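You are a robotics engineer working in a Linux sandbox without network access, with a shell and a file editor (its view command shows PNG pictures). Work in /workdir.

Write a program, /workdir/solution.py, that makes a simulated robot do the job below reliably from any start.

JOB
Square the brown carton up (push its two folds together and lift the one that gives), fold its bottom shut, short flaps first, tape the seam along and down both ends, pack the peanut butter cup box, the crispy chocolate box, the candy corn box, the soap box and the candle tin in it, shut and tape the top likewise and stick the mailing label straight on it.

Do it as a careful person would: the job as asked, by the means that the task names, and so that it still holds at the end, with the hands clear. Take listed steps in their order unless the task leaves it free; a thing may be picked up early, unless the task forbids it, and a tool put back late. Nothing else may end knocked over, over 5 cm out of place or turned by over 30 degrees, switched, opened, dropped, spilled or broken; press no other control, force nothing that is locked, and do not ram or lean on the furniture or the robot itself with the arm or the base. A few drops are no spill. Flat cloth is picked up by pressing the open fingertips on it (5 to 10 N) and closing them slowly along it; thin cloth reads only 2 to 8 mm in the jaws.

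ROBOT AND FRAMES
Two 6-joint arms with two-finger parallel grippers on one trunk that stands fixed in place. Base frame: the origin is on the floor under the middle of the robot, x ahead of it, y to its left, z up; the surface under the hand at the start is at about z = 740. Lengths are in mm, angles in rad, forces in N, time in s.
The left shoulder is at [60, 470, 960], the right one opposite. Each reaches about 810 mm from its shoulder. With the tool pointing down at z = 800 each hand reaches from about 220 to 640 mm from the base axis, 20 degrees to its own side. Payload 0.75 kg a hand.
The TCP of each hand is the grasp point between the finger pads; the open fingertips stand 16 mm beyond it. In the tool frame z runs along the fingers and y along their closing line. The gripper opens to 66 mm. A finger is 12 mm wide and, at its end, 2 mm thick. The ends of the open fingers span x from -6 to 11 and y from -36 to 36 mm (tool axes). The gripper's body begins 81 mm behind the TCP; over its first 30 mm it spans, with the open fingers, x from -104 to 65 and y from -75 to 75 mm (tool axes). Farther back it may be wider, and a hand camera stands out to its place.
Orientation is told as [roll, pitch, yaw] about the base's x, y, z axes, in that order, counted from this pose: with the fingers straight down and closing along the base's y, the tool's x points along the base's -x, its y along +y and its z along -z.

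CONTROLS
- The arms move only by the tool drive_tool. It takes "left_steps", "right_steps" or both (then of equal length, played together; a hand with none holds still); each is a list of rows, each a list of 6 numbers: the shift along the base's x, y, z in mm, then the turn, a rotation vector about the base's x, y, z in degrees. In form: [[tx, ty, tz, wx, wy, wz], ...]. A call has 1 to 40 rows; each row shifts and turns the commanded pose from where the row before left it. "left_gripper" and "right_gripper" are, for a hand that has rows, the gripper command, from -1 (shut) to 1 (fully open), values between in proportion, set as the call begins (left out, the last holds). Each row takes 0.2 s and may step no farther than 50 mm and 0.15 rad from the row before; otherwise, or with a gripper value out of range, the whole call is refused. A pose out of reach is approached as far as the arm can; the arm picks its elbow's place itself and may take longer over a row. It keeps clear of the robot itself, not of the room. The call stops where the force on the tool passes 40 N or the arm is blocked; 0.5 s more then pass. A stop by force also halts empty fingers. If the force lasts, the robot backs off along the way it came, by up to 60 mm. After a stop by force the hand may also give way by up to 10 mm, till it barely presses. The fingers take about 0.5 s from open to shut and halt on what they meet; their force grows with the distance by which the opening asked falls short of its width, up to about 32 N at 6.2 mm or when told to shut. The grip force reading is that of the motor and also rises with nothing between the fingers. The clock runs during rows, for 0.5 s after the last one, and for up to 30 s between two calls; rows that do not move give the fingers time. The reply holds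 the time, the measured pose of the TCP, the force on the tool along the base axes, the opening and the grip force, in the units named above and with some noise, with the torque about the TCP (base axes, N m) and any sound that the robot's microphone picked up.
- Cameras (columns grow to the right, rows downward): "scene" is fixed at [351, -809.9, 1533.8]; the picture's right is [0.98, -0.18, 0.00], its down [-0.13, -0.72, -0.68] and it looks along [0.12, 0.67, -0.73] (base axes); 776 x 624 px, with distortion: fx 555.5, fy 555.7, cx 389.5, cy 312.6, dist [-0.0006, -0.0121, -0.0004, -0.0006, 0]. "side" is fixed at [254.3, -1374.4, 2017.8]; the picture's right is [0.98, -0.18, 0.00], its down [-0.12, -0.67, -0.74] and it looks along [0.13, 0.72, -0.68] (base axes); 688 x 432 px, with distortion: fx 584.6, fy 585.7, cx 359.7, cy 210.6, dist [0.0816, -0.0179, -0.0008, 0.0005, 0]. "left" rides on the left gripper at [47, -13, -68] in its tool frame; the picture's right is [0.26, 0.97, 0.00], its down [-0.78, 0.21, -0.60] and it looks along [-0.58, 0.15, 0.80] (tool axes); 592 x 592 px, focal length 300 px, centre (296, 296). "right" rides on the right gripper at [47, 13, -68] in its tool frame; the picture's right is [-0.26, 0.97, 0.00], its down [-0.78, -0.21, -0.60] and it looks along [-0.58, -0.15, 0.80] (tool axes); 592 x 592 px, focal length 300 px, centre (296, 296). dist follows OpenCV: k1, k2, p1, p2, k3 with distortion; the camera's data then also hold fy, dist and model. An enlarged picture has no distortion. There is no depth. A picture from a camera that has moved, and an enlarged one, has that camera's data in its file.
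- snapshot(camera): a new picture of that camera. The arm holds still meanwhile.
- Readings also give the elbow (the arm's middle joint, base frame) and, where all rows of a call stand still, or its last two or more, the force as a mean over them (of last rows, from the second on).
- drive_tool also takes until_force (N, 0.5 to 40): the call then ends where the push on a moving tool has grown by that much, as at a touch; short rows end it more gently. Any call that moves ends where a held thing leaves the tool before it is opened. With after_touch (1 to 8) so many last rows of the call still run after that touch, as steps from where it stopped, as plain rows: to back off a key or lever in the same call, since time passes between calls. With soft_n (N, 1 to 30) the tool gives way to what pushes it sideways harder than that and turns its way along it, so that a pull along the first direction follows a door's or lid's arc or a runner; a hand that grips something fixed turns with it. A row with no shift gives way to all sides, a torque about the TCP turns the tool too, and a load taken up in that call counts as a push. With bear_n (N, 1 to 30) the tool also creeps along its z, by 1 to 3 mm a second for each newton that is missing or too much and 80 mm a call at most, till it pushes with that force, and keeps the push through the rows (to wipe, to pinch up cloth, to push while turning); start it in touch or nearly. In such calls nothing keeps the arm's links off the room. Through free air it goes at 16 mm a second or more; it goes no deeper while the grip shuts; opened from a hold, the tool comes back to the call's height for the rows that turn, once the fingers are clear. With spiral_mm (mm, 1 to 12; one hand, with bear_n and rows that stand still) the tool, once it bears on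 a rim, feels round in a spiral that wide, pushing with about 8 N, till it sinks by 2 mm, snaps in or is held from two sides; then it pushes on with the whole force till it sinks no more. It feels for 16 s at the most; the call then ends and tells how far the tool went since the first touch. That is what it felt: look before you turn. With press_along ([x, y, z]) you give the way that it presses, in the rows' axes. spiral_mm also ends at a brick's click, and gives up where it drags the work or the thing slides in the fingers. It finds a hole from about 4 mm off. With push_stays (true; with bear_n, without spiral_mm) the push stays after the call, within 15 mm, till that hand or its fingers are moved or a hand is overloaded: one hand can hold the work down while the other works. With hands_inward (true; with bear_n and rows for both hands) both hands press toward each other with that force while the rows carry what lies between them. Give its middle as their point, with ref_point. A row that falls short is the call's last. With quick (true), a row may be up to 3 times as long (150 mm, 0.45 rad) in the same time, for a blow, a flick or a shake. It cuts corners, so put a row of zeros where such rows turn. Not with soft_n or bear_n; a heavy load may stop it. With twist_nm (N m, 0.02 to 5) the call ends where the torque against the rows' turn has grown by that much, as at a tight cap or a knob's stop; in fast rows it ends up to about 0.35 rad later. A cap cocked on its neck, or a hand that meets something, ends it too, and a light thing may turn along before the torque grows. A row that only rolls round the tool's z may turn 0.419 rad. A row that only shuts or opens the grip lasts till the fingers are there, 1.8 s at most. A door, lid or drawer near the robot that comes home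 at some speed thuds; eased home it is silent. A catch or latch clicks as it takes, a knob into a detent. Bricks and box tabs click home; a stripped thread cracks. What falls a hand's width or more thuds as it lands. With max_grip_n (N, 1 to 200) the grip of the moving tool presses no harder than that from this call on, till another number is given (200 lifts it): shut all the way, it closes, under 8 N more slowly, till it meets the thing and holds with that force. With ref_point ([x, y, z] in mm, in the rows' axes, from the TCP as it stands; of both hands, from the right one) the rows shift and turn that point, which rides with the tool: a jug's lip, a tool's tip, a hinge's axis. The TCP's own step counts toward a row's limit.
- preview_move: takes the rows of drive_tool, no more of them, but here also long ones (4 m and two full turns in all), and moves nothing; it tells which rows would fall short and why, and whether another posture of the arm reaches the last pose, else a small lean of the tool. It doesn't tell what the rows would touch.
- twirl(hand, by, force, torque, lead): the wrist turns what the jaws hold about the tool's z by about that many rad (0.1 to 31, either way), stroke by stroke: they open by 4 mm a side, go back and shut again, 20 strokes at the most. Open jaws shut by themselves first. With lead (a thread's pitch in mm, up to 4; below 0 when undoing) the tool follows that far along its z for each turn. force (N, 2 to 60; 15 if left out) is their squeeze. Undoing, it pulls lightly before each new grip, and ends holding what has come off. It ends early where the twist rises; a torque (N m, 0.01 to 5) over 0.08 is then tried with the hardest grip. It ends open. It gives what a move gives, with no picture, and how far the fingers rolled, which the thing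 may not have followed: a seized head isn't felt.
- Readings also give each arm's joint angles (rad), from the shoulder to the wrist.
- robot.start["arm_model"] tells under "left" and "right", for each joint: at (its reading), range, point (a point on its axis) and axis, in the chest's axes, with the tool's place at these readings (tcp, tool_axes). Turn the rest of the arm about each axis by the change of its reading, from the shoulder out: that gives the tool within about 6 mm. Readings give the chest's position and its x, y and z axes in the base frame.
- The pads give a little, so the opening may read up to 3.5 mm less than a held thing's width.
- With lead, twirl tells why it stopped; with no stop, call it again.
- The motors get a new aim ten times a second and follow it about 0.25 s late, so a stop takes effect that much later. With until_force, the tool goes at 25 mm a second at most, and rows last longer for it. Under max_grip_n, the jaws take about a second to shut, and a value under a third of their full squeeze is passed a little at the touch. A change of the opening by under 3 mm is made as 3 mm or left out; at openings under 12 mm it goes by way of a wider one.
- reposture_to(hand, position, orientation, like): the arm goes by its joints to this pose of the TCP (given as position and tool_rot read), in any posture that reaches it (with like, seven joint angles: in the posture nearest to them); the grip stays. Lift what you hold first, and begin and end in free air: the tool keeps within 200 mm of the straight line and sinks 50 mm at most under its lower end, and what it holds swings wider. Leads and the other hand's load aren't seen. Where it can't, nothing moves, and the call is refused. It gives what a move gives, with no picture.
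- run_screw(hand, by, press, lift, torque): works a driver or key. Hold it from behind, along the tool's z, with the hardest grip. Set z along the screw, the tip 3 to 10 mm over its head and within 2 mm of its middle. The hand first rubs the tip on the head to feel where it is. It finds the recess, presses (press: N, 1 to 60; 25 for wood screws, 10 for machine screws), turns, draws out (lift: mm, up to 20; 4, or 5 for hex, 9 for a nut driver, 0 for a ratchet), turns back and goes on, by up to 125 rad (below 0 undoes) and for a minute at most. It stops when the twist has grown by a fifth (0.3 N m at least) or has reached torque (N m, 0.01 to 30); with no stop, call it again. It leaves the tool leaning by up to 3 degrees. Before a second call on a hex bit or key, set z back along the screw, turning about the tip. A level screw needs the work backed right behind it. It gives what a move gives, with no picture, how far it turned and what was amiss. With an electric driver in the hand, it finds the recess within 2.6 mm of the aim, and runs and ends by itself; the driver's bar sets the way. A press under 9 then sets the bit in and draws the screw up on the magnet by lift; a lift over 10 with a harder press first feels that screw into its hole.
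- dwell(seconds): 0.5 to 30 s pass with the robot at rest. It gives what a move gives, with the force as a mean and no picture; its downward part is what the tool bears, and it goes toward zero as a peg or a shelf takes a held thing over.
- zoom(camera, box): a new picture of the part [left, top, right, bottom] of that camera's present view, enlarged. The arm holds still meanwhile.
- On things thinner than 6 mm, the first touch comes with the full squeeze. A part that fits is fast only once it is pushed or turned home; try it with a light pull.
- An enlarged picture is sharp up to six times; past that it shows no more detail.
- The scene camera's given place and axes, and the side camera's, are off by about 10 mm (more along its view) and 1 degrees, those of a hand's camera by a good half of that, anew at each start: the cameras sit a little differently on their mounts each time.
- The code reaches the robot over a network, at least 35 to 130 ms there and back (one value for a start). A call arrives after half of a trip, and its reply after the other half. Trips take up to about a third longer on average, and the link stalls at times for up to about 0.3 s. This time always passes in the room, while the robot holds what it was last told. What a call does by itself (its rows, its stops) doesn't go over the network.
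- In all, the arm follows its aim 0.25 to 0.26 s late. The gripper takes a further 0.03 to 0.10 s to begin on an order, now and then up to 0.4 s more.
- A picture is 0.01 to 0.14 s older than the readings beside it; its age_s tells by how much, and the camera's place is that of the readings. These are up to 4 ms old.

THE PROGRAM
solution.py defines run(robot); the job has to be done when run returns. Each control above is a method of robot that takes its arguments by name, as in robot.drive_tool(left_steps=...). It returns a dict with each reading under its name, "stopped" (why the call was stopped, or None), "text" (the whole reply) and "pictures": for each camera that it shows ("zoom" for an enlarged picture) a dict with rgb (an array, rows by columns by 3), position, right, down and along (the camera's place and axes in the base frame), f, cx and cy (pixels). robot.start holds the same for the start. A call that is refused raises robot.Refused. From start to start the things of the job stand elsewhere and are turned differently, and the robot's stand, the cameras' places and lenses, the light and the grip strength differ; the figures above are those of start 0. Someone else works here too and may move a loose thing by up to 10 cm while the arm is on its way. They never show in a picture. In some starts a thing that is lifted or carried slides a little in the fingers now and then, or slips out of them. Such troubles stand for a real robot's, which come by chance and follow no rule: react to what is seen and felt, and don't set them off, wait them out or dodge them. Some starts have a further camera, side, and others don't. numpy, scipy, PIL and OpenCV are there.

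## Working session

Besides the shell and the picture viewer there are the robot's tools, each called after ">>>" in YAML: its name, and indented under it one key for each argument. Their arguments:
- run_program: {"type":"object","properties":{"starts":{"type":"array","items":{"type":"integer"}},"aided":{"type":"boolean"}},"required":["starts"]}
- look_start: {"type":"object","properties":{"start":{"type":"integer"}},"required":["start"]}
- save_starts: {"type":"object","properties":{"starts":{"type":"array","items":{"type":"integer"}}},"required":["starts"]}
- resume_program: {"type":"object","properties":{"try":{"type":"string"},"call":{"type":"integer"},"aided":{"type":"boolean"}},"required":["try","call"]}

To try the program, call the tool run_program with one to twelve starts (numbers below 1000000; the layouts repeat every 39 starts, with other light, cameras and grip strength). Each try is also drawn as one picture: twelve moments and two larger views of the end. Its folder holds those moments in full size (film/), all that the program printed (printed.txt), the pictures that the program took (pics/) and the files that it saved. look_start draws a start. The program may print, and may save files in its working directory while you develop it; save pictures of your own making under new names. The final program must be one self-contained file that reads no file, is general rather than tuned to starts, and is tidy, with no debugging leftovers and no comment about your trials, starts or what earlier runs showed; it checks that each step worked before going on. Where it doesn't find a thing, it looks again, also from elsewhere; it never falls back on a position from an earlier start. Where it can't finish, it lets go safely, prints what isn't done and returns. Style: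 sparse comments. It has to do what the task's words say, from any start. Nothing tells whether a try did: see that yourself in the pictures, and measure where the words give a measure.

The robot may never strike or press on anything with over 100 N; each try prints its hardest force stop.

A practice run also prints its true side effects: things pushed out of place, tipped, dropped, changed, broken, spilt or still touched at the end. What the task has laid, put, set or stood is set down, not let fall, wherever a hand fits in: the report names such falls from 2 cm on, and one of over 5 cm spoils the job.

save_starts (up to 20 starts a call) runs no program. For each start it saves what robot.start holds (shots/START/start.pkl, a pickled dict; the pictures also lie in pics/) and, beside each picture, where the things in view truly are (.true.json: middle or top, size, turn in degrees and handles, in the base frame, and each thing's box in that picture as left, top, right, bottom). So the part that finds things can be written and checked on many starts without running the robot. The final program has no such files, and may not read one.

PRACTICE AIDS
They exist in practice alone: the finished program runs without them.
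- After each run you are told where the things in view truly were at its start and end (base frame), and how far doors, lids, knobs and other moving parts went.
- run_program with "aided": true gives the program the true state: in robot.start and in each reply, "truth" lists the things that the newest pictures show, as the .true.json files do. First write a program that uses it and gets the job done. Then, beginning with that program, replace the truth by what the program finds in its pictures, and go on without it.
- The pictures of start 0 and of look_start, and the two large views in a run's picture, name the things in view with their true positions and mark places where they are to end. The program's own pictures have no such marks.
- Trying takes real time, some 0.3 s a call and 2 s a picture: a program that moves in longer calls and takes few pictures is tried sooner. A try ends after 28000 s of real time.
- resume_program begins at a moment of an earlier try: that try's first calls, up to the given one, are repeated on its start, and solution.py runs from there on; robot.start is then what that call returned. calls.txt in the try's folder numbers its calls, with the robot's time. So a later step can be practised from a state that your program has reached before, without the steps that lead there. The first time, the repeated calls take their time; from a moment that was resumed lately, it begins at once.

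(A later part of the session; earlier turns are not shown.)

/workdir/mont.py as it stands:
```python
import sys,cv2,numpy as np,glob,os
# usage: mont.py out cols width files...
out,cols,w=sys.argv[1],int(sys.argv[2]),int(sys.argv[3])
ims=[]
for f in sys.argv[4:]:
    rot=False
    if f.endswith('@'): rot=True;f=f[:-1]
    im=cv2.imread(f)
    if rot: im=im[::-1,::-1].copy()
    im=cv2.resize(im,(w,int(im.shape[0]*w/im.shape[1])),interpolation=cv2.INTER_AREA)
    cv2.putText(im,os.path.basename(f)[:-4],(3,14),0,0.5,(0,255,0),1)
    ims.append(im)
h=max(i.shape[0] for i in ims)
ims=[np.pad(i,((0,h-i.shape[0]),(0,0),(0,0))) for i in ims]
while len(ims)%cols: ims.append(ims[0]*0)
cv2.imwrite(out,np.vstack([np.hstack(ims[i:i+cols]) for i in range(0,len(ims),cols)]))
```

View /workdir/v/a.png

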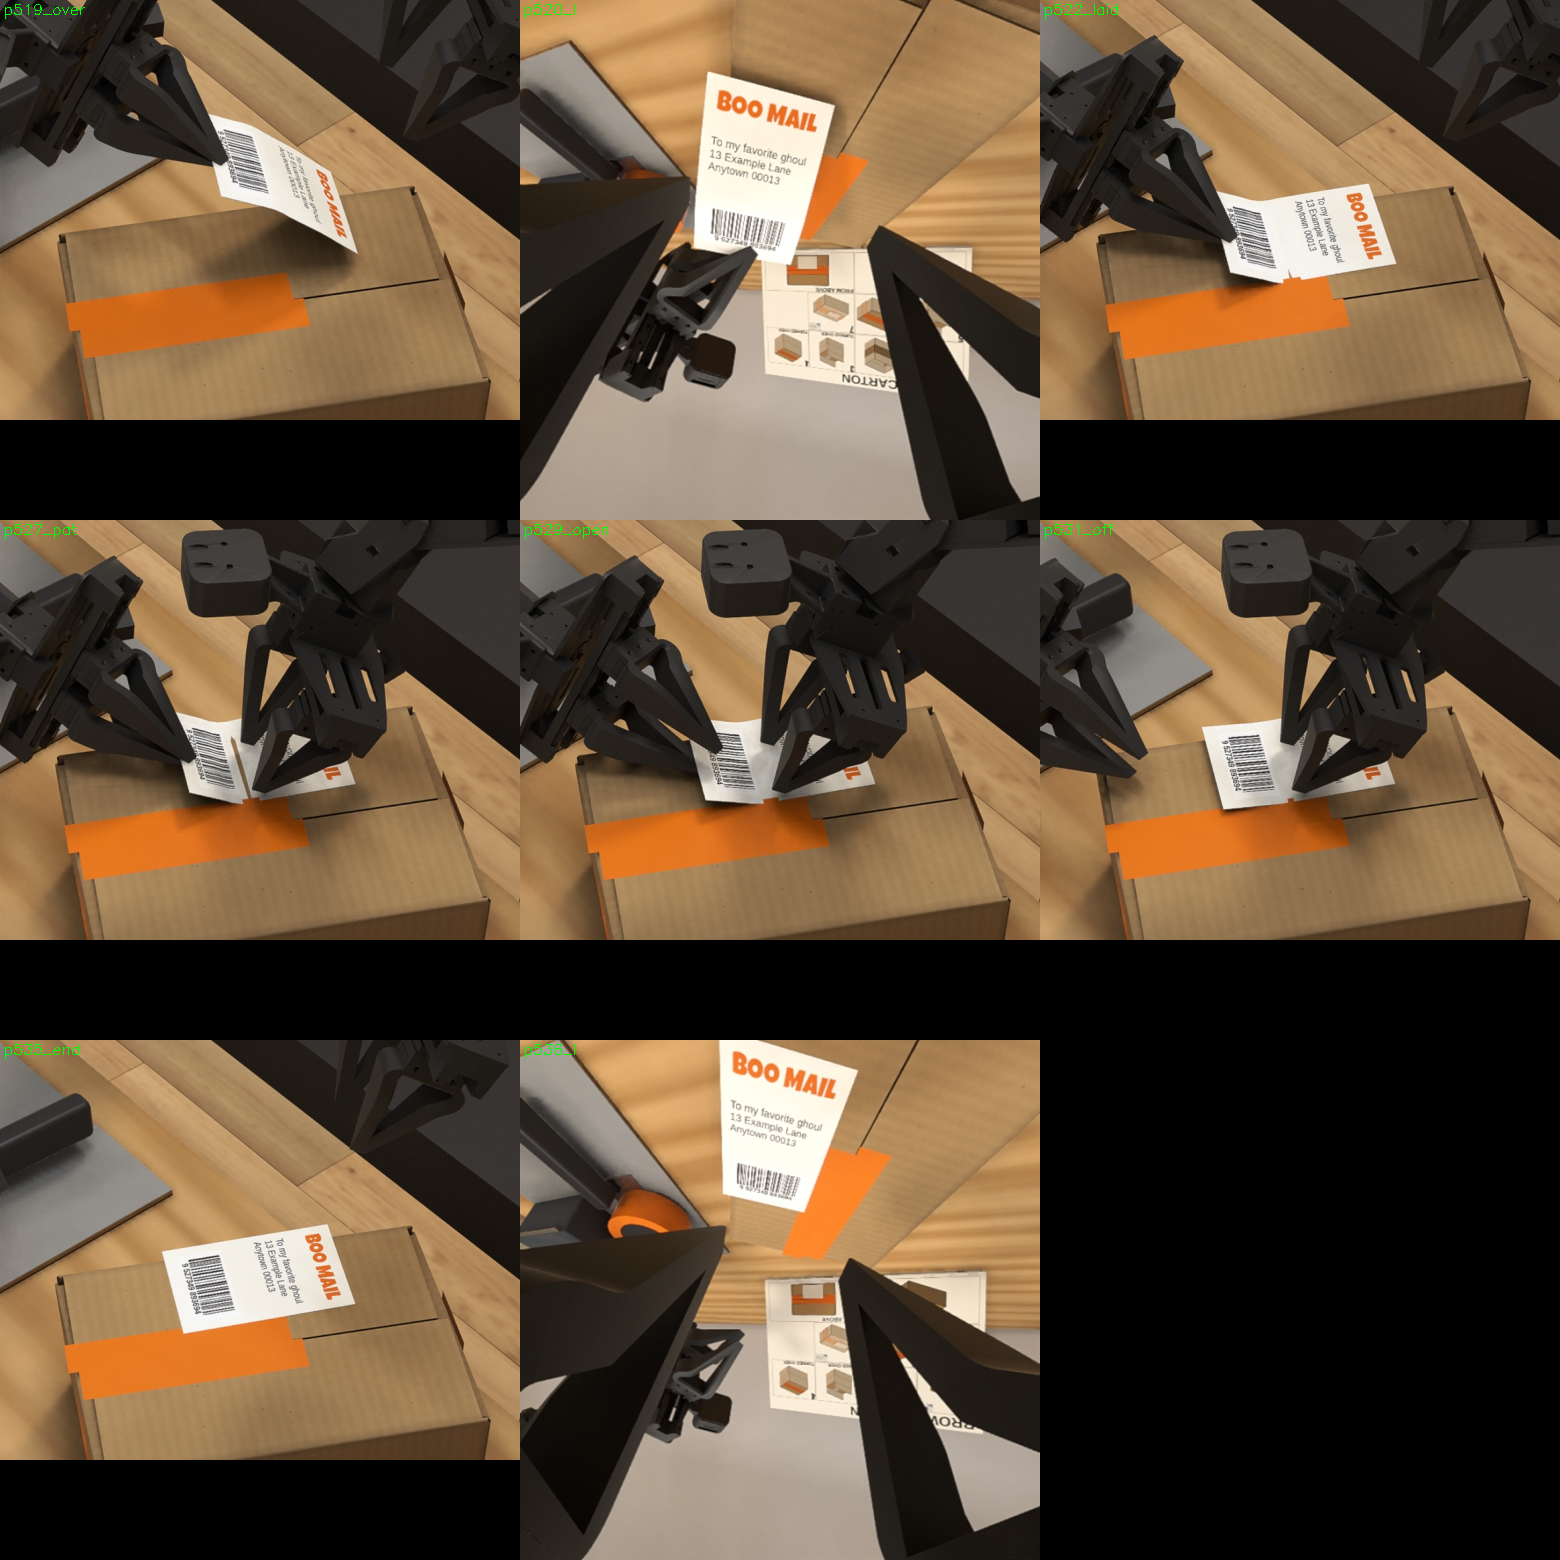

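```bash
cd /workdir; ls exp runs/063_start16 | head -60; cat dev/ex.py
```

```text
exp:
e1.py
e2.py

runs/063_start16:
calls.txt
film
film.png
log.txt
p490_end.png
pics
printed.txt
rec.pkl
solution.py
st
from bot import *
def gunpose(b,p,t,phi):
    Gv=np.column_stack([-Z,-t,np.cross(-Z,-t)]); G=rot(Gv[:,2],phi)@Gv
    o,Rt=b.mem['gun']; R=G@Rt.T
    return p-R@o,R
def roller(b):
    p,R=b.pose('right'); return p+R@b.mem['gun'][0]
def regun(b):
    """in-hand pose from truth, gun near vertical"""
    g=b.thing('black tape gun'); p,R=b.pose('right'); G=R@b.mem['gun'][1]
    best=min(np.arange(-30,30,.25),key=lambda d:abs(np.degrees(np.arccos((G@rot(Y,d))[2,2]))-g['tilt']))
    G=G@rot(Y,best); ro=vec(*g['centre'])-G@vec(-141,50,0)
    log('regun',best,ro-roller(b)); b.mem['gun']=(R.T@(ro-p),R.T@G)
def hp(b,h,tag=''):
    v=b.look(h); cv2.imwrite(f'p{b.n:03d}_{h[0]}{tag}.png',v.rgb[:,:,::-1]); pickle.dump(v,open(f'view{b.n}.pkl','wb')); return v
```

```bash
cd /workdir && for r in 057 062 063 064; do echo "=== $r"; tail -n +3 runs/${r}_start16/solution.py | cut -c1-330; cut -c1-200 runs/${r}_start16/log.txt | head -40; done
```

```text
=== 057
def run(robot):
    b=Dev(robot,'047_start16',439,old=True); b.watch=['black tape gun','C']; b.verbose=True
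    L,R=b.arms['left'],b.arms['right']
    c=vec(398,-17,0); F=rot(Z,60.8); n,t=F@X,F@Y; top=845; K=np.array([t,n,Z])
    ro=vec(598,-382,775); Fg=rot(Z,-1)
    g=Pose(ro+Fg@vec(-184,33,-9),Fg@rot(Y,-38)@DOWN@rot(Z,180))
    RL=aim(-t*0.5-Z*0.866,y=n)
    b.reposture('left',placed(c+70*t+(top+130)*Z,RL)); b.reposture('right',R.goal+Z*60); b.reposture('right',g+Z*110); b.status('re')
    b.move(dict(left=placed(c+70*t+(top+56)*Z,RL),right=g+Z*45),speed=12,left_gripper=1,right_gripper=1); b.status('pre'); b.settle(HANDS); b.status('pre')
    b.move(dict(left=placed(c+70*t+top*Z,RL,-8*Z),right=g),speed=7); b.status('straddle'); b.settle(['right']); b.tr()
    b.grip(['right'],0,5,max_grip_n=200); b.status('grip')
    roller=vec(132.1,34.4,133.7); Gt=Rotation.from_matrix([[0.652,0,0.758],[0,-1,0],[0.758,0,-0.652]]).as_matrix()
    R.loads=[(-4.5*Z,vec(59,-11,43))]
    b.shift(dict(right=Z*140),speed=10); b.status('lift'); b.hp('right')
    def G(u,z,lean,F=ZERO,skew=12):
        A=rot(t,-skew)@rot(-n,lean)@np.column_stack([-Z,-t,-n])
        return placed(c+u*t+z*Z,A@Gt.T,F,roller)
    def say(tag=''):
        A=R.pose.R@Gt; q=R.angles; d=q-inverse('right',R.sent,q)-deflection('right',q+R.offsets,R.loads)
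        log(f'[{b.count}] {tag} tnz',K@(R.tip-c),'e',K@-R.error,'trim',K@R.trim,'lean %.1f'%np.degrees(np.arctan2(-A[:,0]@t,-A[2,0])),'dq',d*1000,R.opening,b.heard); b.heard=''
    b.swing(dict(right=G(-200,top+10,-15)),turn=4); R.point=roller; say('vert'); b.hp('right')
    z=top+12.5
    def roll(*way,tag='',axes=n,speed=5):
        b.move(dict(right=list(way)),speed=speed,turn=1.6); say(tag); b.correct('right',axes,.5)
    b.move(dict(right=G(-160,top-46,-28)),speed=10,turn=3); say('near'); b.settle(['right']); say('near')
    roll(G(-138,top-46,-28),G(-136,top-46,-28,2.5*t),tag='pressA',axes=[n,Z]); b.peek('A',at=R.tip,r=170,cam='side')
    roll(G(-136,top-25,-28,2.5*t),axes=[n,Z]); roll(G(-136,top-6,-28,2.5*t),axes=[n,Z])
    roll(G(-139,top-4,-28),G(-139,z+6,-20),G(-114,z+6,-5),tag='over',axes=[n,t])
    roll(G(-112,z,-4,-3.5*Z),tag='land')
    for u in (-85,-55): roll(G(u,z,np.interp(u,[-112,-55],[-4,15]),-3.5*Z))
    b.peek('top',at=R.tip,r=200,cam='side'); b.save()
[442] re t=827.5 | l [337.4  17.  967.7] e[ 0.5 -0.2 -7.3] r0.8 F[ 2.5 -4.8 -0.2] o66.0 | r [ 429.  -344.6  865.2] e[ 1.4  1.4 -0.6] r0.4 F[ 2.2  2.3 -1.3] o66.0
[443] pre t=829.5 | l [337.6  18.5 900.3] e[ 0.7  1.3 -0.7] r0.3 F[ 0.2 -1.6  2.1] o66.0 | r [ 426.3 -346.5  798.7] e[-1.3 -0.5 -2.2] r0.2 F[0.8 0.8 1.4] o66.0
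[445] pre t=831.2 | l [336.4  17.4 899.9] e[-0.5  0.3 -1.1] r0.5 F[-1.5  5.1 -1.1] o66.0 | r [ 427.6 -345.4  801.8] e[0.  0.6 1. ] r0.2 F[-0.1  0.5 -3. ] o66.0
[446] straddle t=833.5 | l [335.   16.3 846.5] e[-1.9 -0.9  1.5] r0.2 F[-3.2  3.2 17.2] o65.0 | r [ 427.7 -346.4  755. ] e[ 0.1 -0.4 -0.8] r0.2 F[-2.1 -0.1  2.9] o66.0
      C [358.0, -94.0, 792.0] y151.0 t90, back T=90, back wall=92, black tape gun [458.0, -330.0, 775.0] y-1.0 t0, front T=90, left T=90, left wall=88, right T=90, right wall=88
[448] grip t=835.7 | l [335.1  16.4 846.4] e[-1.8 -0.7  1.4] r0.2 F[-1.3  2.6 17.2] o65.0 | r [ 428.3 -345.6  754.8] e[ 0.7  0.4 -1.1] r0.4 F[-1.7 -0.4  0.2] o22.0
[449] lift t=839.1 | l [335.2  16.  846.5] e[-1.7 -1.1  1.5] r0.2 F[-2.5  3.  17. ] o65.2 | r [ 429.2 -345.6  895.9] e[1.6 0.4 0.1] r0.5 F[ 0.6 -0.4 -7.3] o21.8
[452] vert tnz [-197.7   -0.1  857.2] e [ 2.3 -0.1  2.2] trim [0. 0. 0.] lean -15.6 dq [  3.4 -15.1  10.3  -1.1  -1.3  -0.4] 21.8 
[454] near tnz [-157.7    0.1  802.3] e [2.3 0.1 3.3] trim [0. 0. 0.] lean -28.7 dq [  4.8 -20.5  16.8  -2.7  -5.    7.9] 21.8 
[455] near tnz [-158.8   -0.   800.4] e [ 1.2 -0.   1.4] trim [-1.6 -0.1 -2.3] lean -28.8 dq [  4.7 -22.   19.8  -0.6  -4.9   5.6] 21.8 
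[456] pressA tnz [-133.5   -8.9  756.5] e [  2.5  -8.9 -42.5] trim [-1.6 -0.1 -2.3] lean -30.9 dq [-29.3  87.  -15.   -8.6  -5.2 -32.2] 22.0 
      C [358.0, -94.0, 792.0] y151.0 t90, back T=90, back wall=92, black tape gun [601.0, -169.0, 853.0] y152.0 t92, front B=90, front T=90, left T=90, left wall=88, right T=90, right wall=88
STOP 458 stopped in row 5 (right hand): the arm was blocked; the commanded pose is now the measured one
=== 062
def run(robot):
    b=Dev(robot,'057_start16',452); b.watch=['black tape gun','C']
    L,R=b.arms['left'],b.arms['right']
    c=vec(398,-17,0); F=rot(Z,60.8); n,t=F@X,F@Y; top=845; K=np.array([t,n,Z])
    roller=R.point; Gt=Rotation.from_matrix([[0.652,0,0.758],[0,-1,0],[0.758,0,-0.652]]).as_matrix()
    for a in (L,R): a.lead=np.sign(a.lead)
    P=rot(Y,8.3); roller=vec(4,0,-2)+P@(roller-vec(4,0,-2))+vec(1,0,-5); Gt=P@Gt; R.point=roller; log(Gt[:,0].round(3).tolist(),roller); R.loads=[(-4.5*Z,P@R.loads[0][1])]
    def G(u,z,lean,F=ZERO,skew=0,side=0):
        A=rot(t,-skew)@rot(-n,lean)@np.column_stack([-Z,-t,-n])
        return placed(c+u*t+z*Z+side*n,A@Gt.T,F,roller)
    S=16
    W=lambda u,z,lean,F=ZERO: G(u,z,lean,F,S,-(z-top+25)*np.tan(np.radians(S)))
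    def say(tag=''):
        A=R.pose.R@Gt; q=R.angles; d=q-inverse('right',R.sent,q)-deflection('right',q+R.offsets,R.loads)
        log(f'[{b.count}] {tag} tnz',K@(R.tip-c),'e',K@-R.error,'trim',K@R.trim,'lean %.1f'%np.degrees(np.arctan2(-A[:,0]@t,-A[2,0])),'dq',d*1000,R.opening,b.heard); b.heard=''
    def pk(tag,cam='side'):
        b.peek(tag,at=R.tip,r=190,cam=cam,show=False); g=b.thing('black tape gun'); A=R.pose.R@Gt; C=b.thing('brown carton')
        if g: log('     gun err',K@(vec(*g['centre'])-R.tip-A@vec(-141,50,0)),'tilt',g['tilt'],'%.1f'%np.degrees(np.arccos(A[2,2])),C and (C['centre'],C['yaw']))
    z=top+12.5; rips=[]
    def roll(*way,tag='',axes=n,speed=5):
        b.move(dict(right=list(way)),speed=speed,turn=1.6); say(tag); rips.append(tag); b.correct('right',axes,.5)
    b.move(dict(right=[W(-165,top,-20),W(-150,top-46,-28)]),speed=10,turn=3); say('near'); b.settle(['right']); say('near')
    R.trim=R.trim-t*(t@R.trim); roll(W(-138,top-46,-28),W(-136,top-46,-28,2.5*t),tag='pressA',axes=[n,Z])
    [roll(W(-136,top-d,-28,2.5*t),axes=[n,Z]) for d in (38,30,22,14,7)]
    roll(W(-141,top-6,-28),G(-141,z+12,-20,skew=8),G(-114,z+10,-5),tag='over',axes=[n,t]); R.trim=R.trim*(1,1,0)
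    roll(G(-112,z,-4,-3.5*Z),tag='land')
    for u in (-85,-55): roll(G(u,z,np.interp(u,[-112,-55],[-4,15]),-3.5*Z))
    pk('top')
    RL=aim(-n*sin(40)-Z*cos(40),y=-t)
    b.shift(dict(left=Z*30+t*30)); b.move(dict(left=[placed(c+68*n+60*t+(top+31)*Z,RL),placed(c+68*n+(top+16)*Z,RL)])); b.settle(['left'])
    b.move(dict(left=placed(c+68*n+top*Z,RL,-6*Z)),speed=6); b.status('held')
    for u in (-25,5,35,65,95,116): roll(G(u,z,np.interp(u,[-55,116],[15,42]),-3.5*Z))
    pk('top2')
    roll(G(116,z+8,42),G(146,z+8,44,skew=8),W(146,top-10,45),tag='round',axes=[n,t,Z]); b.settle(['right'],3); say('round')
    R.trim=R.trim-t*(t@R.trim); roll(W(138,top-10,45),W(136,top-10,45,-2.5*t),tag='pressB',axes=[n,Z])
    [roll(W(136,top-d,45,-2.5*t),axes=[n,Z]) for d in (18,26,34,42,50)]
    roll(W(136,top-50,33,-2.5*t),tag='cut'); roll(W(160,top-50,30),tag='off'); roll(G(160,top+50,15,skew=10),speed=12)
    b.shift(dict(left=Z*60+n*50)); b.move(dict(left=Pose(vec(380,260,1020),DOWN)))
    ro=vec(598,-382,775); Fg=rot(Z,-1); g=placed(ro,Fg@Gt.T,point=roller)
    b.move(dict(right=G(-60,top+60,10)),speed=20); b.swing(dict(right=g+Z*200),turn=4); b.move(dict(right=g+Z*40),speed=15); b.settle(['right']); b.status('low'); b.tr()
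    b.move(dict(right=g),speed=5); R.loads=[]; R.point=TIP; b.grip(['right'],22,2); b.grip(['right'],66,3); b.move(dict(right=g+Z*110),speed=15); b.tr()
    b.swing(dict(right=Pose(vec(420,-330,960),DOWN)))
    b.swing(dict(right=eye('right',vec(545,-160,950),c-123*t+800*Z),left=eye('left',vec(250,130,960),c+123*t+800*Z))); b.hp('right'); b.hp('left'); b.peek('end',at=c+800*Z,r=200); b.wait(.5); b.save()
[0.755, 0.0, 0.656] [151.3  34.4 108.8]
[453] near tnz [-148.3    8.3  800.4] e [1.7 2.2 1.4] trim [0. 0. 0.] lean -29.8 dq [  2.5 -12.6   7.8   2.9  -1.5  -2.2] 21.8 
[456] near tnz [-153.3    5.6  799.2] e [-3.3 -0.4  0.2] trim [-3.6  1.   1. ] lean -29.3 dq [ -5.3 -16.7  11.6   9.2  -1.   -2.8] 21.8 
[457] pressA tnz [-135.1    8.8  797.8] e [ 0.9  2.7 -1.2] trim [0. 1. 1.] lean -29.5 dq [-28.8  22.8  -8.   -1.   -5.9 -21.5] 21.8 
  heard 458 rip
[458]  tnz [-135.1   -1.5  805.7] e [ 0.9 -5.2 -1.3] trim [ 0.  -0.4  1.6] lean -29.9 dq [-18.6  24.8 -12.3   3.6  -3.9 -42.4] 21.8 rip
[459]  tnz [-135.6   -1.9  812.7] e [ 0.4 -3.3 -2.3] trim [0.  2.2 2.2] lean -29.9 dq [-18.9  25.8 -11.1   0.7  -6.4 -40.1] 21.8 
[460]  tnz [-134.9    1.4  826.5] e [1.1 2.3 3.5] trim [0.  3.9 3.4] lean -30.3 dq [-16.   25.7   3.5   6.4  -9.7 -26.6] 21.8 
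[461]  tnz [-134.1   -2.8  830.2] e [ 1.9  0.3 -0.8] trim [-0.   2.7  1.6] lean -30.1 dq [-14.3  25.6 -14.5   4.1 -10.7 -33.9] 21.8 
[462]  tnz [-135.    -5.7  837.6] e [ 1.  -0.5 -0.4] trim [-0.   2.6  2. ] lean -29.7 dq [-15.1  20.2  -6.6   6.3 -11.8 -45.9] 21.8 
[463] over tnz [-112.7    0.3  863.5] e [ 1.3  0.3 -4. ] trim [0.  2.8 2.2] lean -5.6 dq [ -5.2  28.7 -13.1   8.8  11.9  -2.5] 21.8 
  heard 464 snap, rip
[464] land tnz [-116.5    3.2  856.7] e [-4.5  3.2 -0.8] trim [-0.7  2.7  0. ] lean -3.8 dq [ -8.   12.2 -20.7   5.8   1.7  17.1] 21.8 snap, rip
  heard 465 rip
[465]  tnz [-89.3   1.4 857. ] e [-4.3  1.4 -0.5] trim [-0.7  1.1  0. ] lean 5.4 dq [ -4.3   8.5 -17.3  -3.1  -4.    2.9] 21.8 rip
  heard 466 rip, rip
[466]  tnz [-58.9   0.9 857.1] e [-3.9  0.9 -0.4] trim [-0.7  0.4  0. ] lean 15.2 dq [ -8.1   6.9 -14.6   7.4  -6.1 -22.3] 21.8 rip, rip
     gun err [-2.7  2.4 -0.2] tilt 89 90.1 ([358.0, -94.0, 792.0], 151.0)
[470] held t=884.0 | l [430.8  43.7 847.2] e[-0.3  1.3  2.2] r0.3 F[ 2.4  2.4 12.3] o66.0 | r [447.4 -44.9 856.9] e[ 1.4 -1.1 -0.6] r0.2 F[ 2.8  3.8 -2.5] o21.8
  heard 471 rip
[471]  tnz [-30.7  -0.9 856.3] e [-5.7 -0.9 -1.2] trim [-0.7 -0.1  0. ] lean 20.3 dq [ -7.6   8.3 -14.7  -7.9 -11.2 -19. ] 21.8 rip
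  heard 472 rip
[472]  tnz [  0.6  -1.3 856.7] e [-4.4 -1.3 -0.8] trim [-0.7  0.4  0. ] lean 25.4 dq [ -3.  -19.7  -9.8 -11.1  -9.3 -30.6] 21.8 rip
[473]  tnz [ 29.7   0.8 857.4] e [-5.3  0.8 -0.1] trim [-0.7  1.   0. ] lean 29.8 dq [ -7.1 -16.4   2.4  -5.7  -4.8 -36.7] 21.8 
[474]  tnz [ 60.2   0.4 856.9] e [-4.8  0.4 -0.6] trim [-0.7  0.6  0. ] lean 34.4 dq [ -7.2 -16.2   3.5  -8.8  -2.2 -35.3] 21.8 
[475]  tnz [ 92.5   1.9 856.3] e [-2.5  1.9 -1.2] trim [-0.7  0.4  0. ] lean 38.9 dq [ -5.9 -13.7   0.9  -9.7  -5.1 -39.4] 21.8 
  heard 476 snap
[476]  tnz [113.8   0.5 857.3] e [-2.2  0.5 -0.2] trim [-0.7 -0.5  0. ] lean 42.2 dq [ -4.3 -18.3   6.6 -14.4  -4.2 -37.7] 21.8 snap
     gun err [-2.7  2.8 -0.3] tilt 89 90.1 ([357.0, -93.0, 792.0], 150.0)
[478] round tnz [143.6  -4.9 835.2] e [-2.4 -0.6  0.2] trim [-0.7 -0.8  0. ] lean 46.7 dq [ -4.1 -10.7 -18.5  10.9  -3.7 -25.2] 21.8 
[478] round tnz [143.6  -4.9 835.2] e [-2.4 -0.6  0.2] trim [ 0.5 -0.5 -0.1] lean 46.7 dq [ -4.1 -10.7 -18.5  10.9  -3.7 -25.2] 21.8 
[479] pressB tnz [139.3  -3.5 834.6] e [ 3.3  0.8 -0.4] trim [ 0.  -0.5 -0.1] lean 46.5 dq [ 34.9  18.7 -10.5   0.1  -0.3  18.2] 22.0 
  heard 480 rip
[480]  tnz [139.3  -1.  829. ] e [3.3 1.  2. ] trim [-0.  -0.9  0.1] lean 46.7 dq [ 35.5 -17.4  -7.   -5.7  -2.6  14.9] 22.0 rip
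[481]  tnz [138.9   1.5 818.8] e [ 2.9  1.2 -0.2] trim [-0.  -1.4 -0.9] lean 46.5 dq [ 33.  -12.2   5.4  -0.6  -1.5  13.1] 22.0 
[482]  tnz [139.1   4.6 812.7] e [3.1 2.  1.7] trim [-0.  -2.  -0.8] lean 46.7 dq [ 33.3 -11.8   2.   -4.6  -0.6  11. ] 22.0 
[483]  tnz [138.9   6.1 803.5] e [2.9 1.2 0.5] trim [-0.  -3.  -1.6] lean 46.5 dq [ 31.1 -14.    2.5  -3.   -5.4   8.6] 22.0 
[484]  tnz [139.7   8.1 795.4] e [3.7 0.9 0.4] trim [-0.  -3.6 -1.9] lean 46.6 dq [ 32.4 -14.    3.4  -6.6  -7.    8. ] 22.0 
  heard 485 snap
[485] cut tnz [140.2   5.5 795.7] e [ 4.2 -1.7  0.7] trim [-0.  -4.1 -2.1] lean 34.7 dq [ 37.7  15.6 -15.2  -3.7  -1.1  11. ] 22.0 snap
=== 063
def run(robot):
    b=Dev(robot,'062_start16',472); b.watch=['black tape gun','C']
    L,R=b.arms['left'],b.arms['right']
    c=vec(398,-17,0); F=rot(Z,60.8); n,t=F@X,F@Y; top=845; K=np.array([t,n,Z])
    roller=R.point; Gt=rot(Y,8.3)@Rotation.from_matrix([[0.652,0,0.758],[0,-1,0],[0.758,0,-0.652]]).as_matrix()
    def G(u,z,lean,F=ZERO,skew=0,side=0):
        A=rot(t,-skew)@rot(-n,lean)@np.column_stack([-Z,-t,-n])
        return placed(c+u*t+z*Z+side*n,A@Gt.T,F,roller)
    def say(tag=''):
        A=R.pose.R@Gt; q=R.angles; d=q-inverse('right',R.sent,q)-deflection('right',q+R.offsets,R.loads)
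        log(f'[{b.count}] {tag} tnz',K@(R.tip-c),'axis',K@A[:,2]*57.3,'lean %.1f'%np.degrees(np.arctan2(-A[:,0]@t,-A[2,0])),'dq',d*1000,b.heard); b.heard=''
    z=top+12.5
    def roll(*way,tag='',axes=n,speed=5):
        b.move(dict(right=list(way)),speed=speed,turn=1.6); say(tag); b.correct('right',axes,.5)
    for u in (20,35,50,65,80,95,116): roll(G(u,z,np.interp(u,[-55,116],[15,42]),-6.5*Z))
    roll(G(116,z+8,42),G(146,z+8,44),G(146,top-8,44),tag='round',axes=[n,t,Z]); b.settle(['right'],3); say('round')
    R.trim=R.trim-t*(t@R.trim); roll(G(138,top-8,44),G(136,top-8,44,-2.5*t),tag='pressB',axes=[n,Z])
    [roll(G(136,top-d,44,-2.5*t),axes=[n,Z]) for d in (16,24,32,40,48)]
    roll(G(136,top-48,33,-2.5*t),tag='cut'); roll(G(160,top-48,30),tag='off'); roll(G(160,top+50,15,skew=10),speed=12)
    b.peek('end',at=c+800*Z,r=200)
[473]  tnz [ 14.5  -0.7 857. ] axis [  0.1 -57.3   0.4] lean 27.3 dq [ -8.3 -20.1  -5.2  -8.1  -4.3 -55.8] 
  heard 474 rip
[474]  tnz [ 27.7  -1.7 856.1] axis [  0.2 -57.3   0.5] lean 29.5 dq [-13.1 -23.6   2.7  -8.1  -8.  -61.8] rip
  heard 475 rip
[475]  tnz [ 45.    1.3 857.5] axis [  0.2 -57.3   0. ] lean 31.9 dq [ -7.5 -22.9   0.5 -19.7  -5.6 -55.6] rip
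  heard 476 rip
[476]  tnz [ 59.9   0.2 857.2] axis [  0.5 -57.3   0.1] lean 34.2 dq [ -7.6 -21.   -1.9 -18.3   0.3 -61.4] rip
[477]  tnz [ 73.7   0.2 856.4] axis [  0.5 -57.3   0.2] lean 36.5 dq [-10.8 -20.9   0.1 -18.4  -1.4 -67.9] 
  heard 478 rip
[478]  tnz [ 89.1   0.6 856.4] axis [  0.4 -57.3   0.2] lean 38.9 dq [-11.1 -20.6  -0.6 -17.2  -2.8 -77. ] rip
  heard 479 rip
[479]  tnz [112.2   1.5 857. ] axis [  0.5 -57.3  -0.2] lean 41.7 dq [ -9.6 -23.1   0.8 -21.4  -3.2 -73. ] rip
[480] round tnz [144.5   0.5 836.3] axis [ -0.2 -57.3   0.2] lean 44.8 dq [  0.3  -9.6 -17.1   2.9   9.6 -19. ] 
[480] round tnz [144.5   0.5 836.3] axis [ -0.2 -57.3   0.2] lean 44.8 dq [  0.3  -9.6 -17.1   2.9   9.6 -19. ] 
[481] pressB tnz [138.7   1.3 836.3] axis [ -0.5 -57.3   0. ] lean 44.4 dq [ 35.   24.7 -18.3  12.9   1.1  14.4] 
  heard 482 rip
[482]  tnz [138.    2.7 829.7] axis [ -0.7 -57.3  -0.4] lean 44.5 dq [ 34.4 -12.4 -14.4   2.7  -3.   20.7] rip
  heard 483 rip
[483]  tnz [137.7   2.  822.2] axis [ -0.4 -57.3  -0.6] lean 44.4 dq [ 32.9 -11.4 -19.2   3.   -0.1  22.9] rip
[484]  tnz [137.5  -0.  812.1] axis [ -0.6 -57.3  -0.4] lean 44.2 dq [ 31.7 -14.8 -11.1   3.7  -5.5  24.2] 
  heard 485 rip
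[485]  tnz [137.2   0.3 806. ] axis [ -0.7 -57.3  -0.2] lean 44.5 dq [ 31.8 -13.9 -16.2   6.7  -3.9  13.1] rip
[486]  tnz [137.    0.3 797.4] axis [ -0.5 -57.3  -0.4] lean 44.4 dq [ 31.5 -13.4 -16.2   4.2  -2.1  18.5] 
  heard 487 snap
[487] cut tnz [139.3  -5.3 794.4] axis [ -1.2 -57.3   0.7] lean 33.8 dq [ 38.4  20.7 -12.7   0.9  -1.9  47.2] snap
[488] off tnz [159.1  -0.3 795.3] axis [ -0.7 -57.3   0.5] lean 30.6 dq [ -2.9 -12.5   9.4  -5.2   1.   -8.9] 
[489]  tnz [159.3  -3.4 889.6] axis [ -0.3 -56.5  -9.4] lean 15.7 dq [  6.5  18.2  -4.7 -13.7   6.4   8.5] 
      C [357.0, -93.0, 792.0] y150.0 t90, back B=90, back T=90, back wall=92, black tape gun [257.0, 34.0, 1037.0] y4.0 t99, front T=90, left T=90, left wall=88, right T=90, right wall=88
=== 064
def run(robot):
    b=Dev(robot,'062_start16',508); b.watch=['mailing label','C']
    L,R=b.arms['left'],b.arms['right']
    box=Place(397,-16,60.3); goal=Place(385,5,5); rim=843
    b.shift({h:Z*80 for h in HANDS})
    for h in HANDS: b.reposture(h,caging(h,box,rim,45,90))
    b.move(by_hand(lambda h:caging(h,box,rim,22,10)),left_gripper=1,right_gripper=1); b.settle(HANDS); b.status('pre')
    b.move(by_hand(lambda h:caging(h,box,rim,0)),speed=8); b.status('cage'); b.peek('cage',at=box.at(z=800),r=280)
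    b.move(both(lambda h,s:caging(h,box.toward(goal,s),rim),steps(0,1,.1)[1:]),speed=10,turn=3); b.status('twisted'); b.settle(HANDS); b.status('settled'); b.peek('tw',at=box.at(z=800),r=280)
    b.move(both(lambda h,o:caging(h,goal,rim,*o),[(25,10),(45,100)])); b.tr()
    lab=Place(464,-469,0); P=holding_label(lab,826,35)
    b.swing(dict(right=P+Z*110)); b.move(dict(right=P),right_gripper=-.1); b.settle(['right'],1.5); b.status('pre')
    b.move(dict(right=holding_label(lab,821)),speed=8); b.settle(['right'],1.5); b.status('in'); b.peek('in',at=lab.at(z=821),r=130)
    b.grip(['right'],0,4); b.status('shut'); b.peek('shut',at=lab.at(z=821),r=130)
    for back,z in((-3,836),(-8,856),(-15,885),(-15,940)):
        b.move(dict(right=holding_label(lab,z,back)),speed=6); b.status('pull'); b.peek('pull',at=lab.at(-back,0,z),r=150); log(b.thing('mailing label'))
    b.hp('right'); b.wait(.5); b.save()
[512] pre t=977.2 | l [336.1 113.  832.7] e[-0.4  1.5 -0.3] r0.4 F[-2.9  2.3  1. ] o66.0 | r [ 456.2 -144.1  831.8] e[-1.4 -0.6 -1.2] r0.3 F[0.5 1.1 2.5] o66.0
[513] cage t=978.6 | l [341.8  94.4 822.6] e[-0.5  4.1 -0.4] r0.6 F[-6.3  9.1  5.7] o66.0 | r [ 459.2 -130.7  823.6] e[ 7.5 -8.5  0.6] r1.4 F[-4.2 -5.5  2.9] o66.0
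      C [361.0, -96.0, 792.0] y151.0 t90, back B=90, back T=90, back wall=92, front T=90, left T=90, left wall=88, mailing label [464.0, -469.0, 821.0] y-90.0 t0, right T=90, right wall=88
[515] twisted t=983.5 | l [445.6 118.  820.8] e[ 4.4  7.5 -2.2] r0.8 F[-4.7  4.5  0.4] o66.0 | r [ 334.3 -108.   821. ] e[ 5.5 -7.6 -2. ] r1.1 F[ 3.9  2.  -0.3] o66.0
[518] settled t=986.2 | l [448.9 119.3 823.4] e[7.7 8.8 0.4] r1.6 F[ 0.1 10.2 -6.2] o66.0 | r [ 330.1 -104.3  821.5] e[ 1.3 -3.9 -1.5] r3.5 F[ -3.9 -14.7   1.8] o66.0
      C [303.0, -7.0, 793.0] y97.0 t90, back B=90, back T=90, back wall=92, front T=90, left T=90, left wall=88, mailing label [464.0, -469.0, 821.0] y-90.0 t0, right T=90, right wall=88
      C [296.0, -3.0, 792.0] y92.0 t90, back B=90, back T=90, back wall=92, front T=90, left T=90, left wall=88, mailing label [464.0, -469.0, 821.0] y-90.0 t0, right T=90, right wall=88
[523] pre t=997.5 | l [460.6 129.1 928.6] e[ -9.5 -15.8   5.6] r0.3 F[ 1.3 -0.4 -0.6] o66.0 | r [ 385.4 -470.3  825.9] e[-0.6 -1.3 -0.1] r0.3 F[-1.  -0.9  2.6] o30.0
[525] in t=1000.0 | l [460.9 129.1 929.3] e[ -9.2 -15.8   6.3] r0.4 F[ 2.5 -1.4 -1.1] o66.0 | r [ 421.7 -468.7  820.1] e[ 0.7  0.3 -0.9] r0.5 F[-1.2 -1.2 -3.1] o30.0
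      C [296.0, -3.0, 792.0] y92.0 t90, back T=90, back wall=92, front T=90, left T=90, left wall=88, mailing label [464.0, -469.0, 821.0] y-90.0 t0, right T=90, right wall=88
[527] shut t=1001.8 | l [460.6 129.4 929.3] e[ -9.5 -15.6   6.3] r0.3 F[ 2.1 -0.1 -1.6] o66.0 | r [ 424.7 -468.7  831. ] e[ 3.7  0.3 10. ] r2.9 F[-8.2  0.8 15.1] o0.5
      C [296.0, -3.0, 792.0] y92.0 t90, back T=90, back wall=92, front T=90, left T=90, left wall=88, mailing label [466.0, -469.0, 829.0] y-90.0 t0, right T=90, right wall=88
[529] pull t=1003.3 | l [460.6 129.4 929.3] e[ -9.5 -15.6   6.3] r0.3 F[ 2.1 -0.5 -0.9] o66.0 | r [ 425.8 -468.3  836.1] e[1.8 0.7 0.1] r0.4 F[-0.2  0.4 -2.5] o0.0
      C [296.0, -3.0, 792.0] y92.0 t90, back T=90, back wall=92, front T=90, left T=90, left wall=88, mailing label [467.0, -469.0, 831.0] y-90.0 t2, right T=90, right wall=88
{'name': 'mailing label', 'centre': [467.0, -469.0, 831.0], 'size': [76.0, 114.0, 0.0], 'yaw': -90.0, 'tilt': 2, 'foot_top_z': [821.0, 842.0]}
[531] pull t=1004.9 | l [460.6 129.3 930.4] e[ -9.5 -15.6   7.4] r0.4 F[ 1.  -0.5 -1.3] o66.0 | r [ 429.4 -469.6  855.4] e[ 0.4 -0.6 -0.6] r0.1 F[-0.2 -0.2 -3.1] o0.0
      C [296.0, -3.0, 792.0] y92.0 t90, back T=90, back wall=92, front T=90, left T=90, left wall=88, mailing label [469.0, -470.0, 841.0] y-90.0 t20, right T=90, right wall=88
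{'name': 'mailing label', 'centre': [469.0, -470.0, 841.0], 'size': [76.0, 114.0, 0.0], 'yaw': -90.0, 'tilt': 20, 'foot_top_z': [821.0, 861.0]}
[533] pull t=1006.7 | l [461.  129.1 931. ] e[ -9.1 -15.9   8. ] r0.5 F[ 2.3 -0.8 -0.2] o66.0 | r [ 435.7 -468.5  884.2] e[-0.3  0.5 -0.8] r0.5 F[ 0.1  0.4 -2.6] o0.0
      C [296.0, -3.0, 792.0] y92.0 t90, back T=90, back wall=92, front T=90, left T=90, left wall=88, mailing label [468.0, -468.0, 856.0] y-90.0 t41, right T=90, right wall=88
{'name': 'mailing label', 'centre': [468.0, -468.0, 856.0], 'size': [76.0, 114.0, 0.0], 'yaw': -90.0, 'tilt': 41, 'foot_top_z': [821.0, 891.0]}
[535] pull t=1009.6 | l [461.7 129.8 932. ] e[ -8.4 -15.1   9. ] r0.7 F[ 1.7 -2.  -0.9] o66.0 | r [ 436.3 -468.9  938.3] e[ 0.3  0.1 -1.7] r0.6 F[-1.1  0.3 -2. ] o0.0
      C [296.0, -3.0, 792.0] y92.0 t90, back T=90, back wall=92, front T=90, left T=90, left wall=88, mailing label [467.0, -469.0, 908.0] y-90.0 t43, right T=90, right wall=88
{'name': 'mailing label', 'centre': [467.0, -469.0, 908.0], 'size': [76.0, 114.0, 0.0], 'yaw': -90.0, 'tilt': 43, 'foot_top_z': [872.0, 944.0]}
```

```bash
cd /workdir && ls runs/007_start16/pics | head -40; python3 mont.py v/a.png 4 400 $(ls runs/007_start16/pics/*_left.png runs/007_start16/pics/*_right.png | head -14)
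```

```text
000_left.json
000_left.png
000_right.json
000_right.png
000_scene.json
000_scene.png
000_side.json
000_side.png
002_left.json
002_left.png
003_right.json
003_right.png
005_left.json
005_left.png
006_right.json
006_right.png
009_left.json
009_left.png
010_right.json
010_right.png
012_left.json
012_left.png
013_right.json
013_right.png
016_left.json
016_left.png
017_right.json
017_right.png
019_left.json
019_left.png
020_right.json
020_right.png
```

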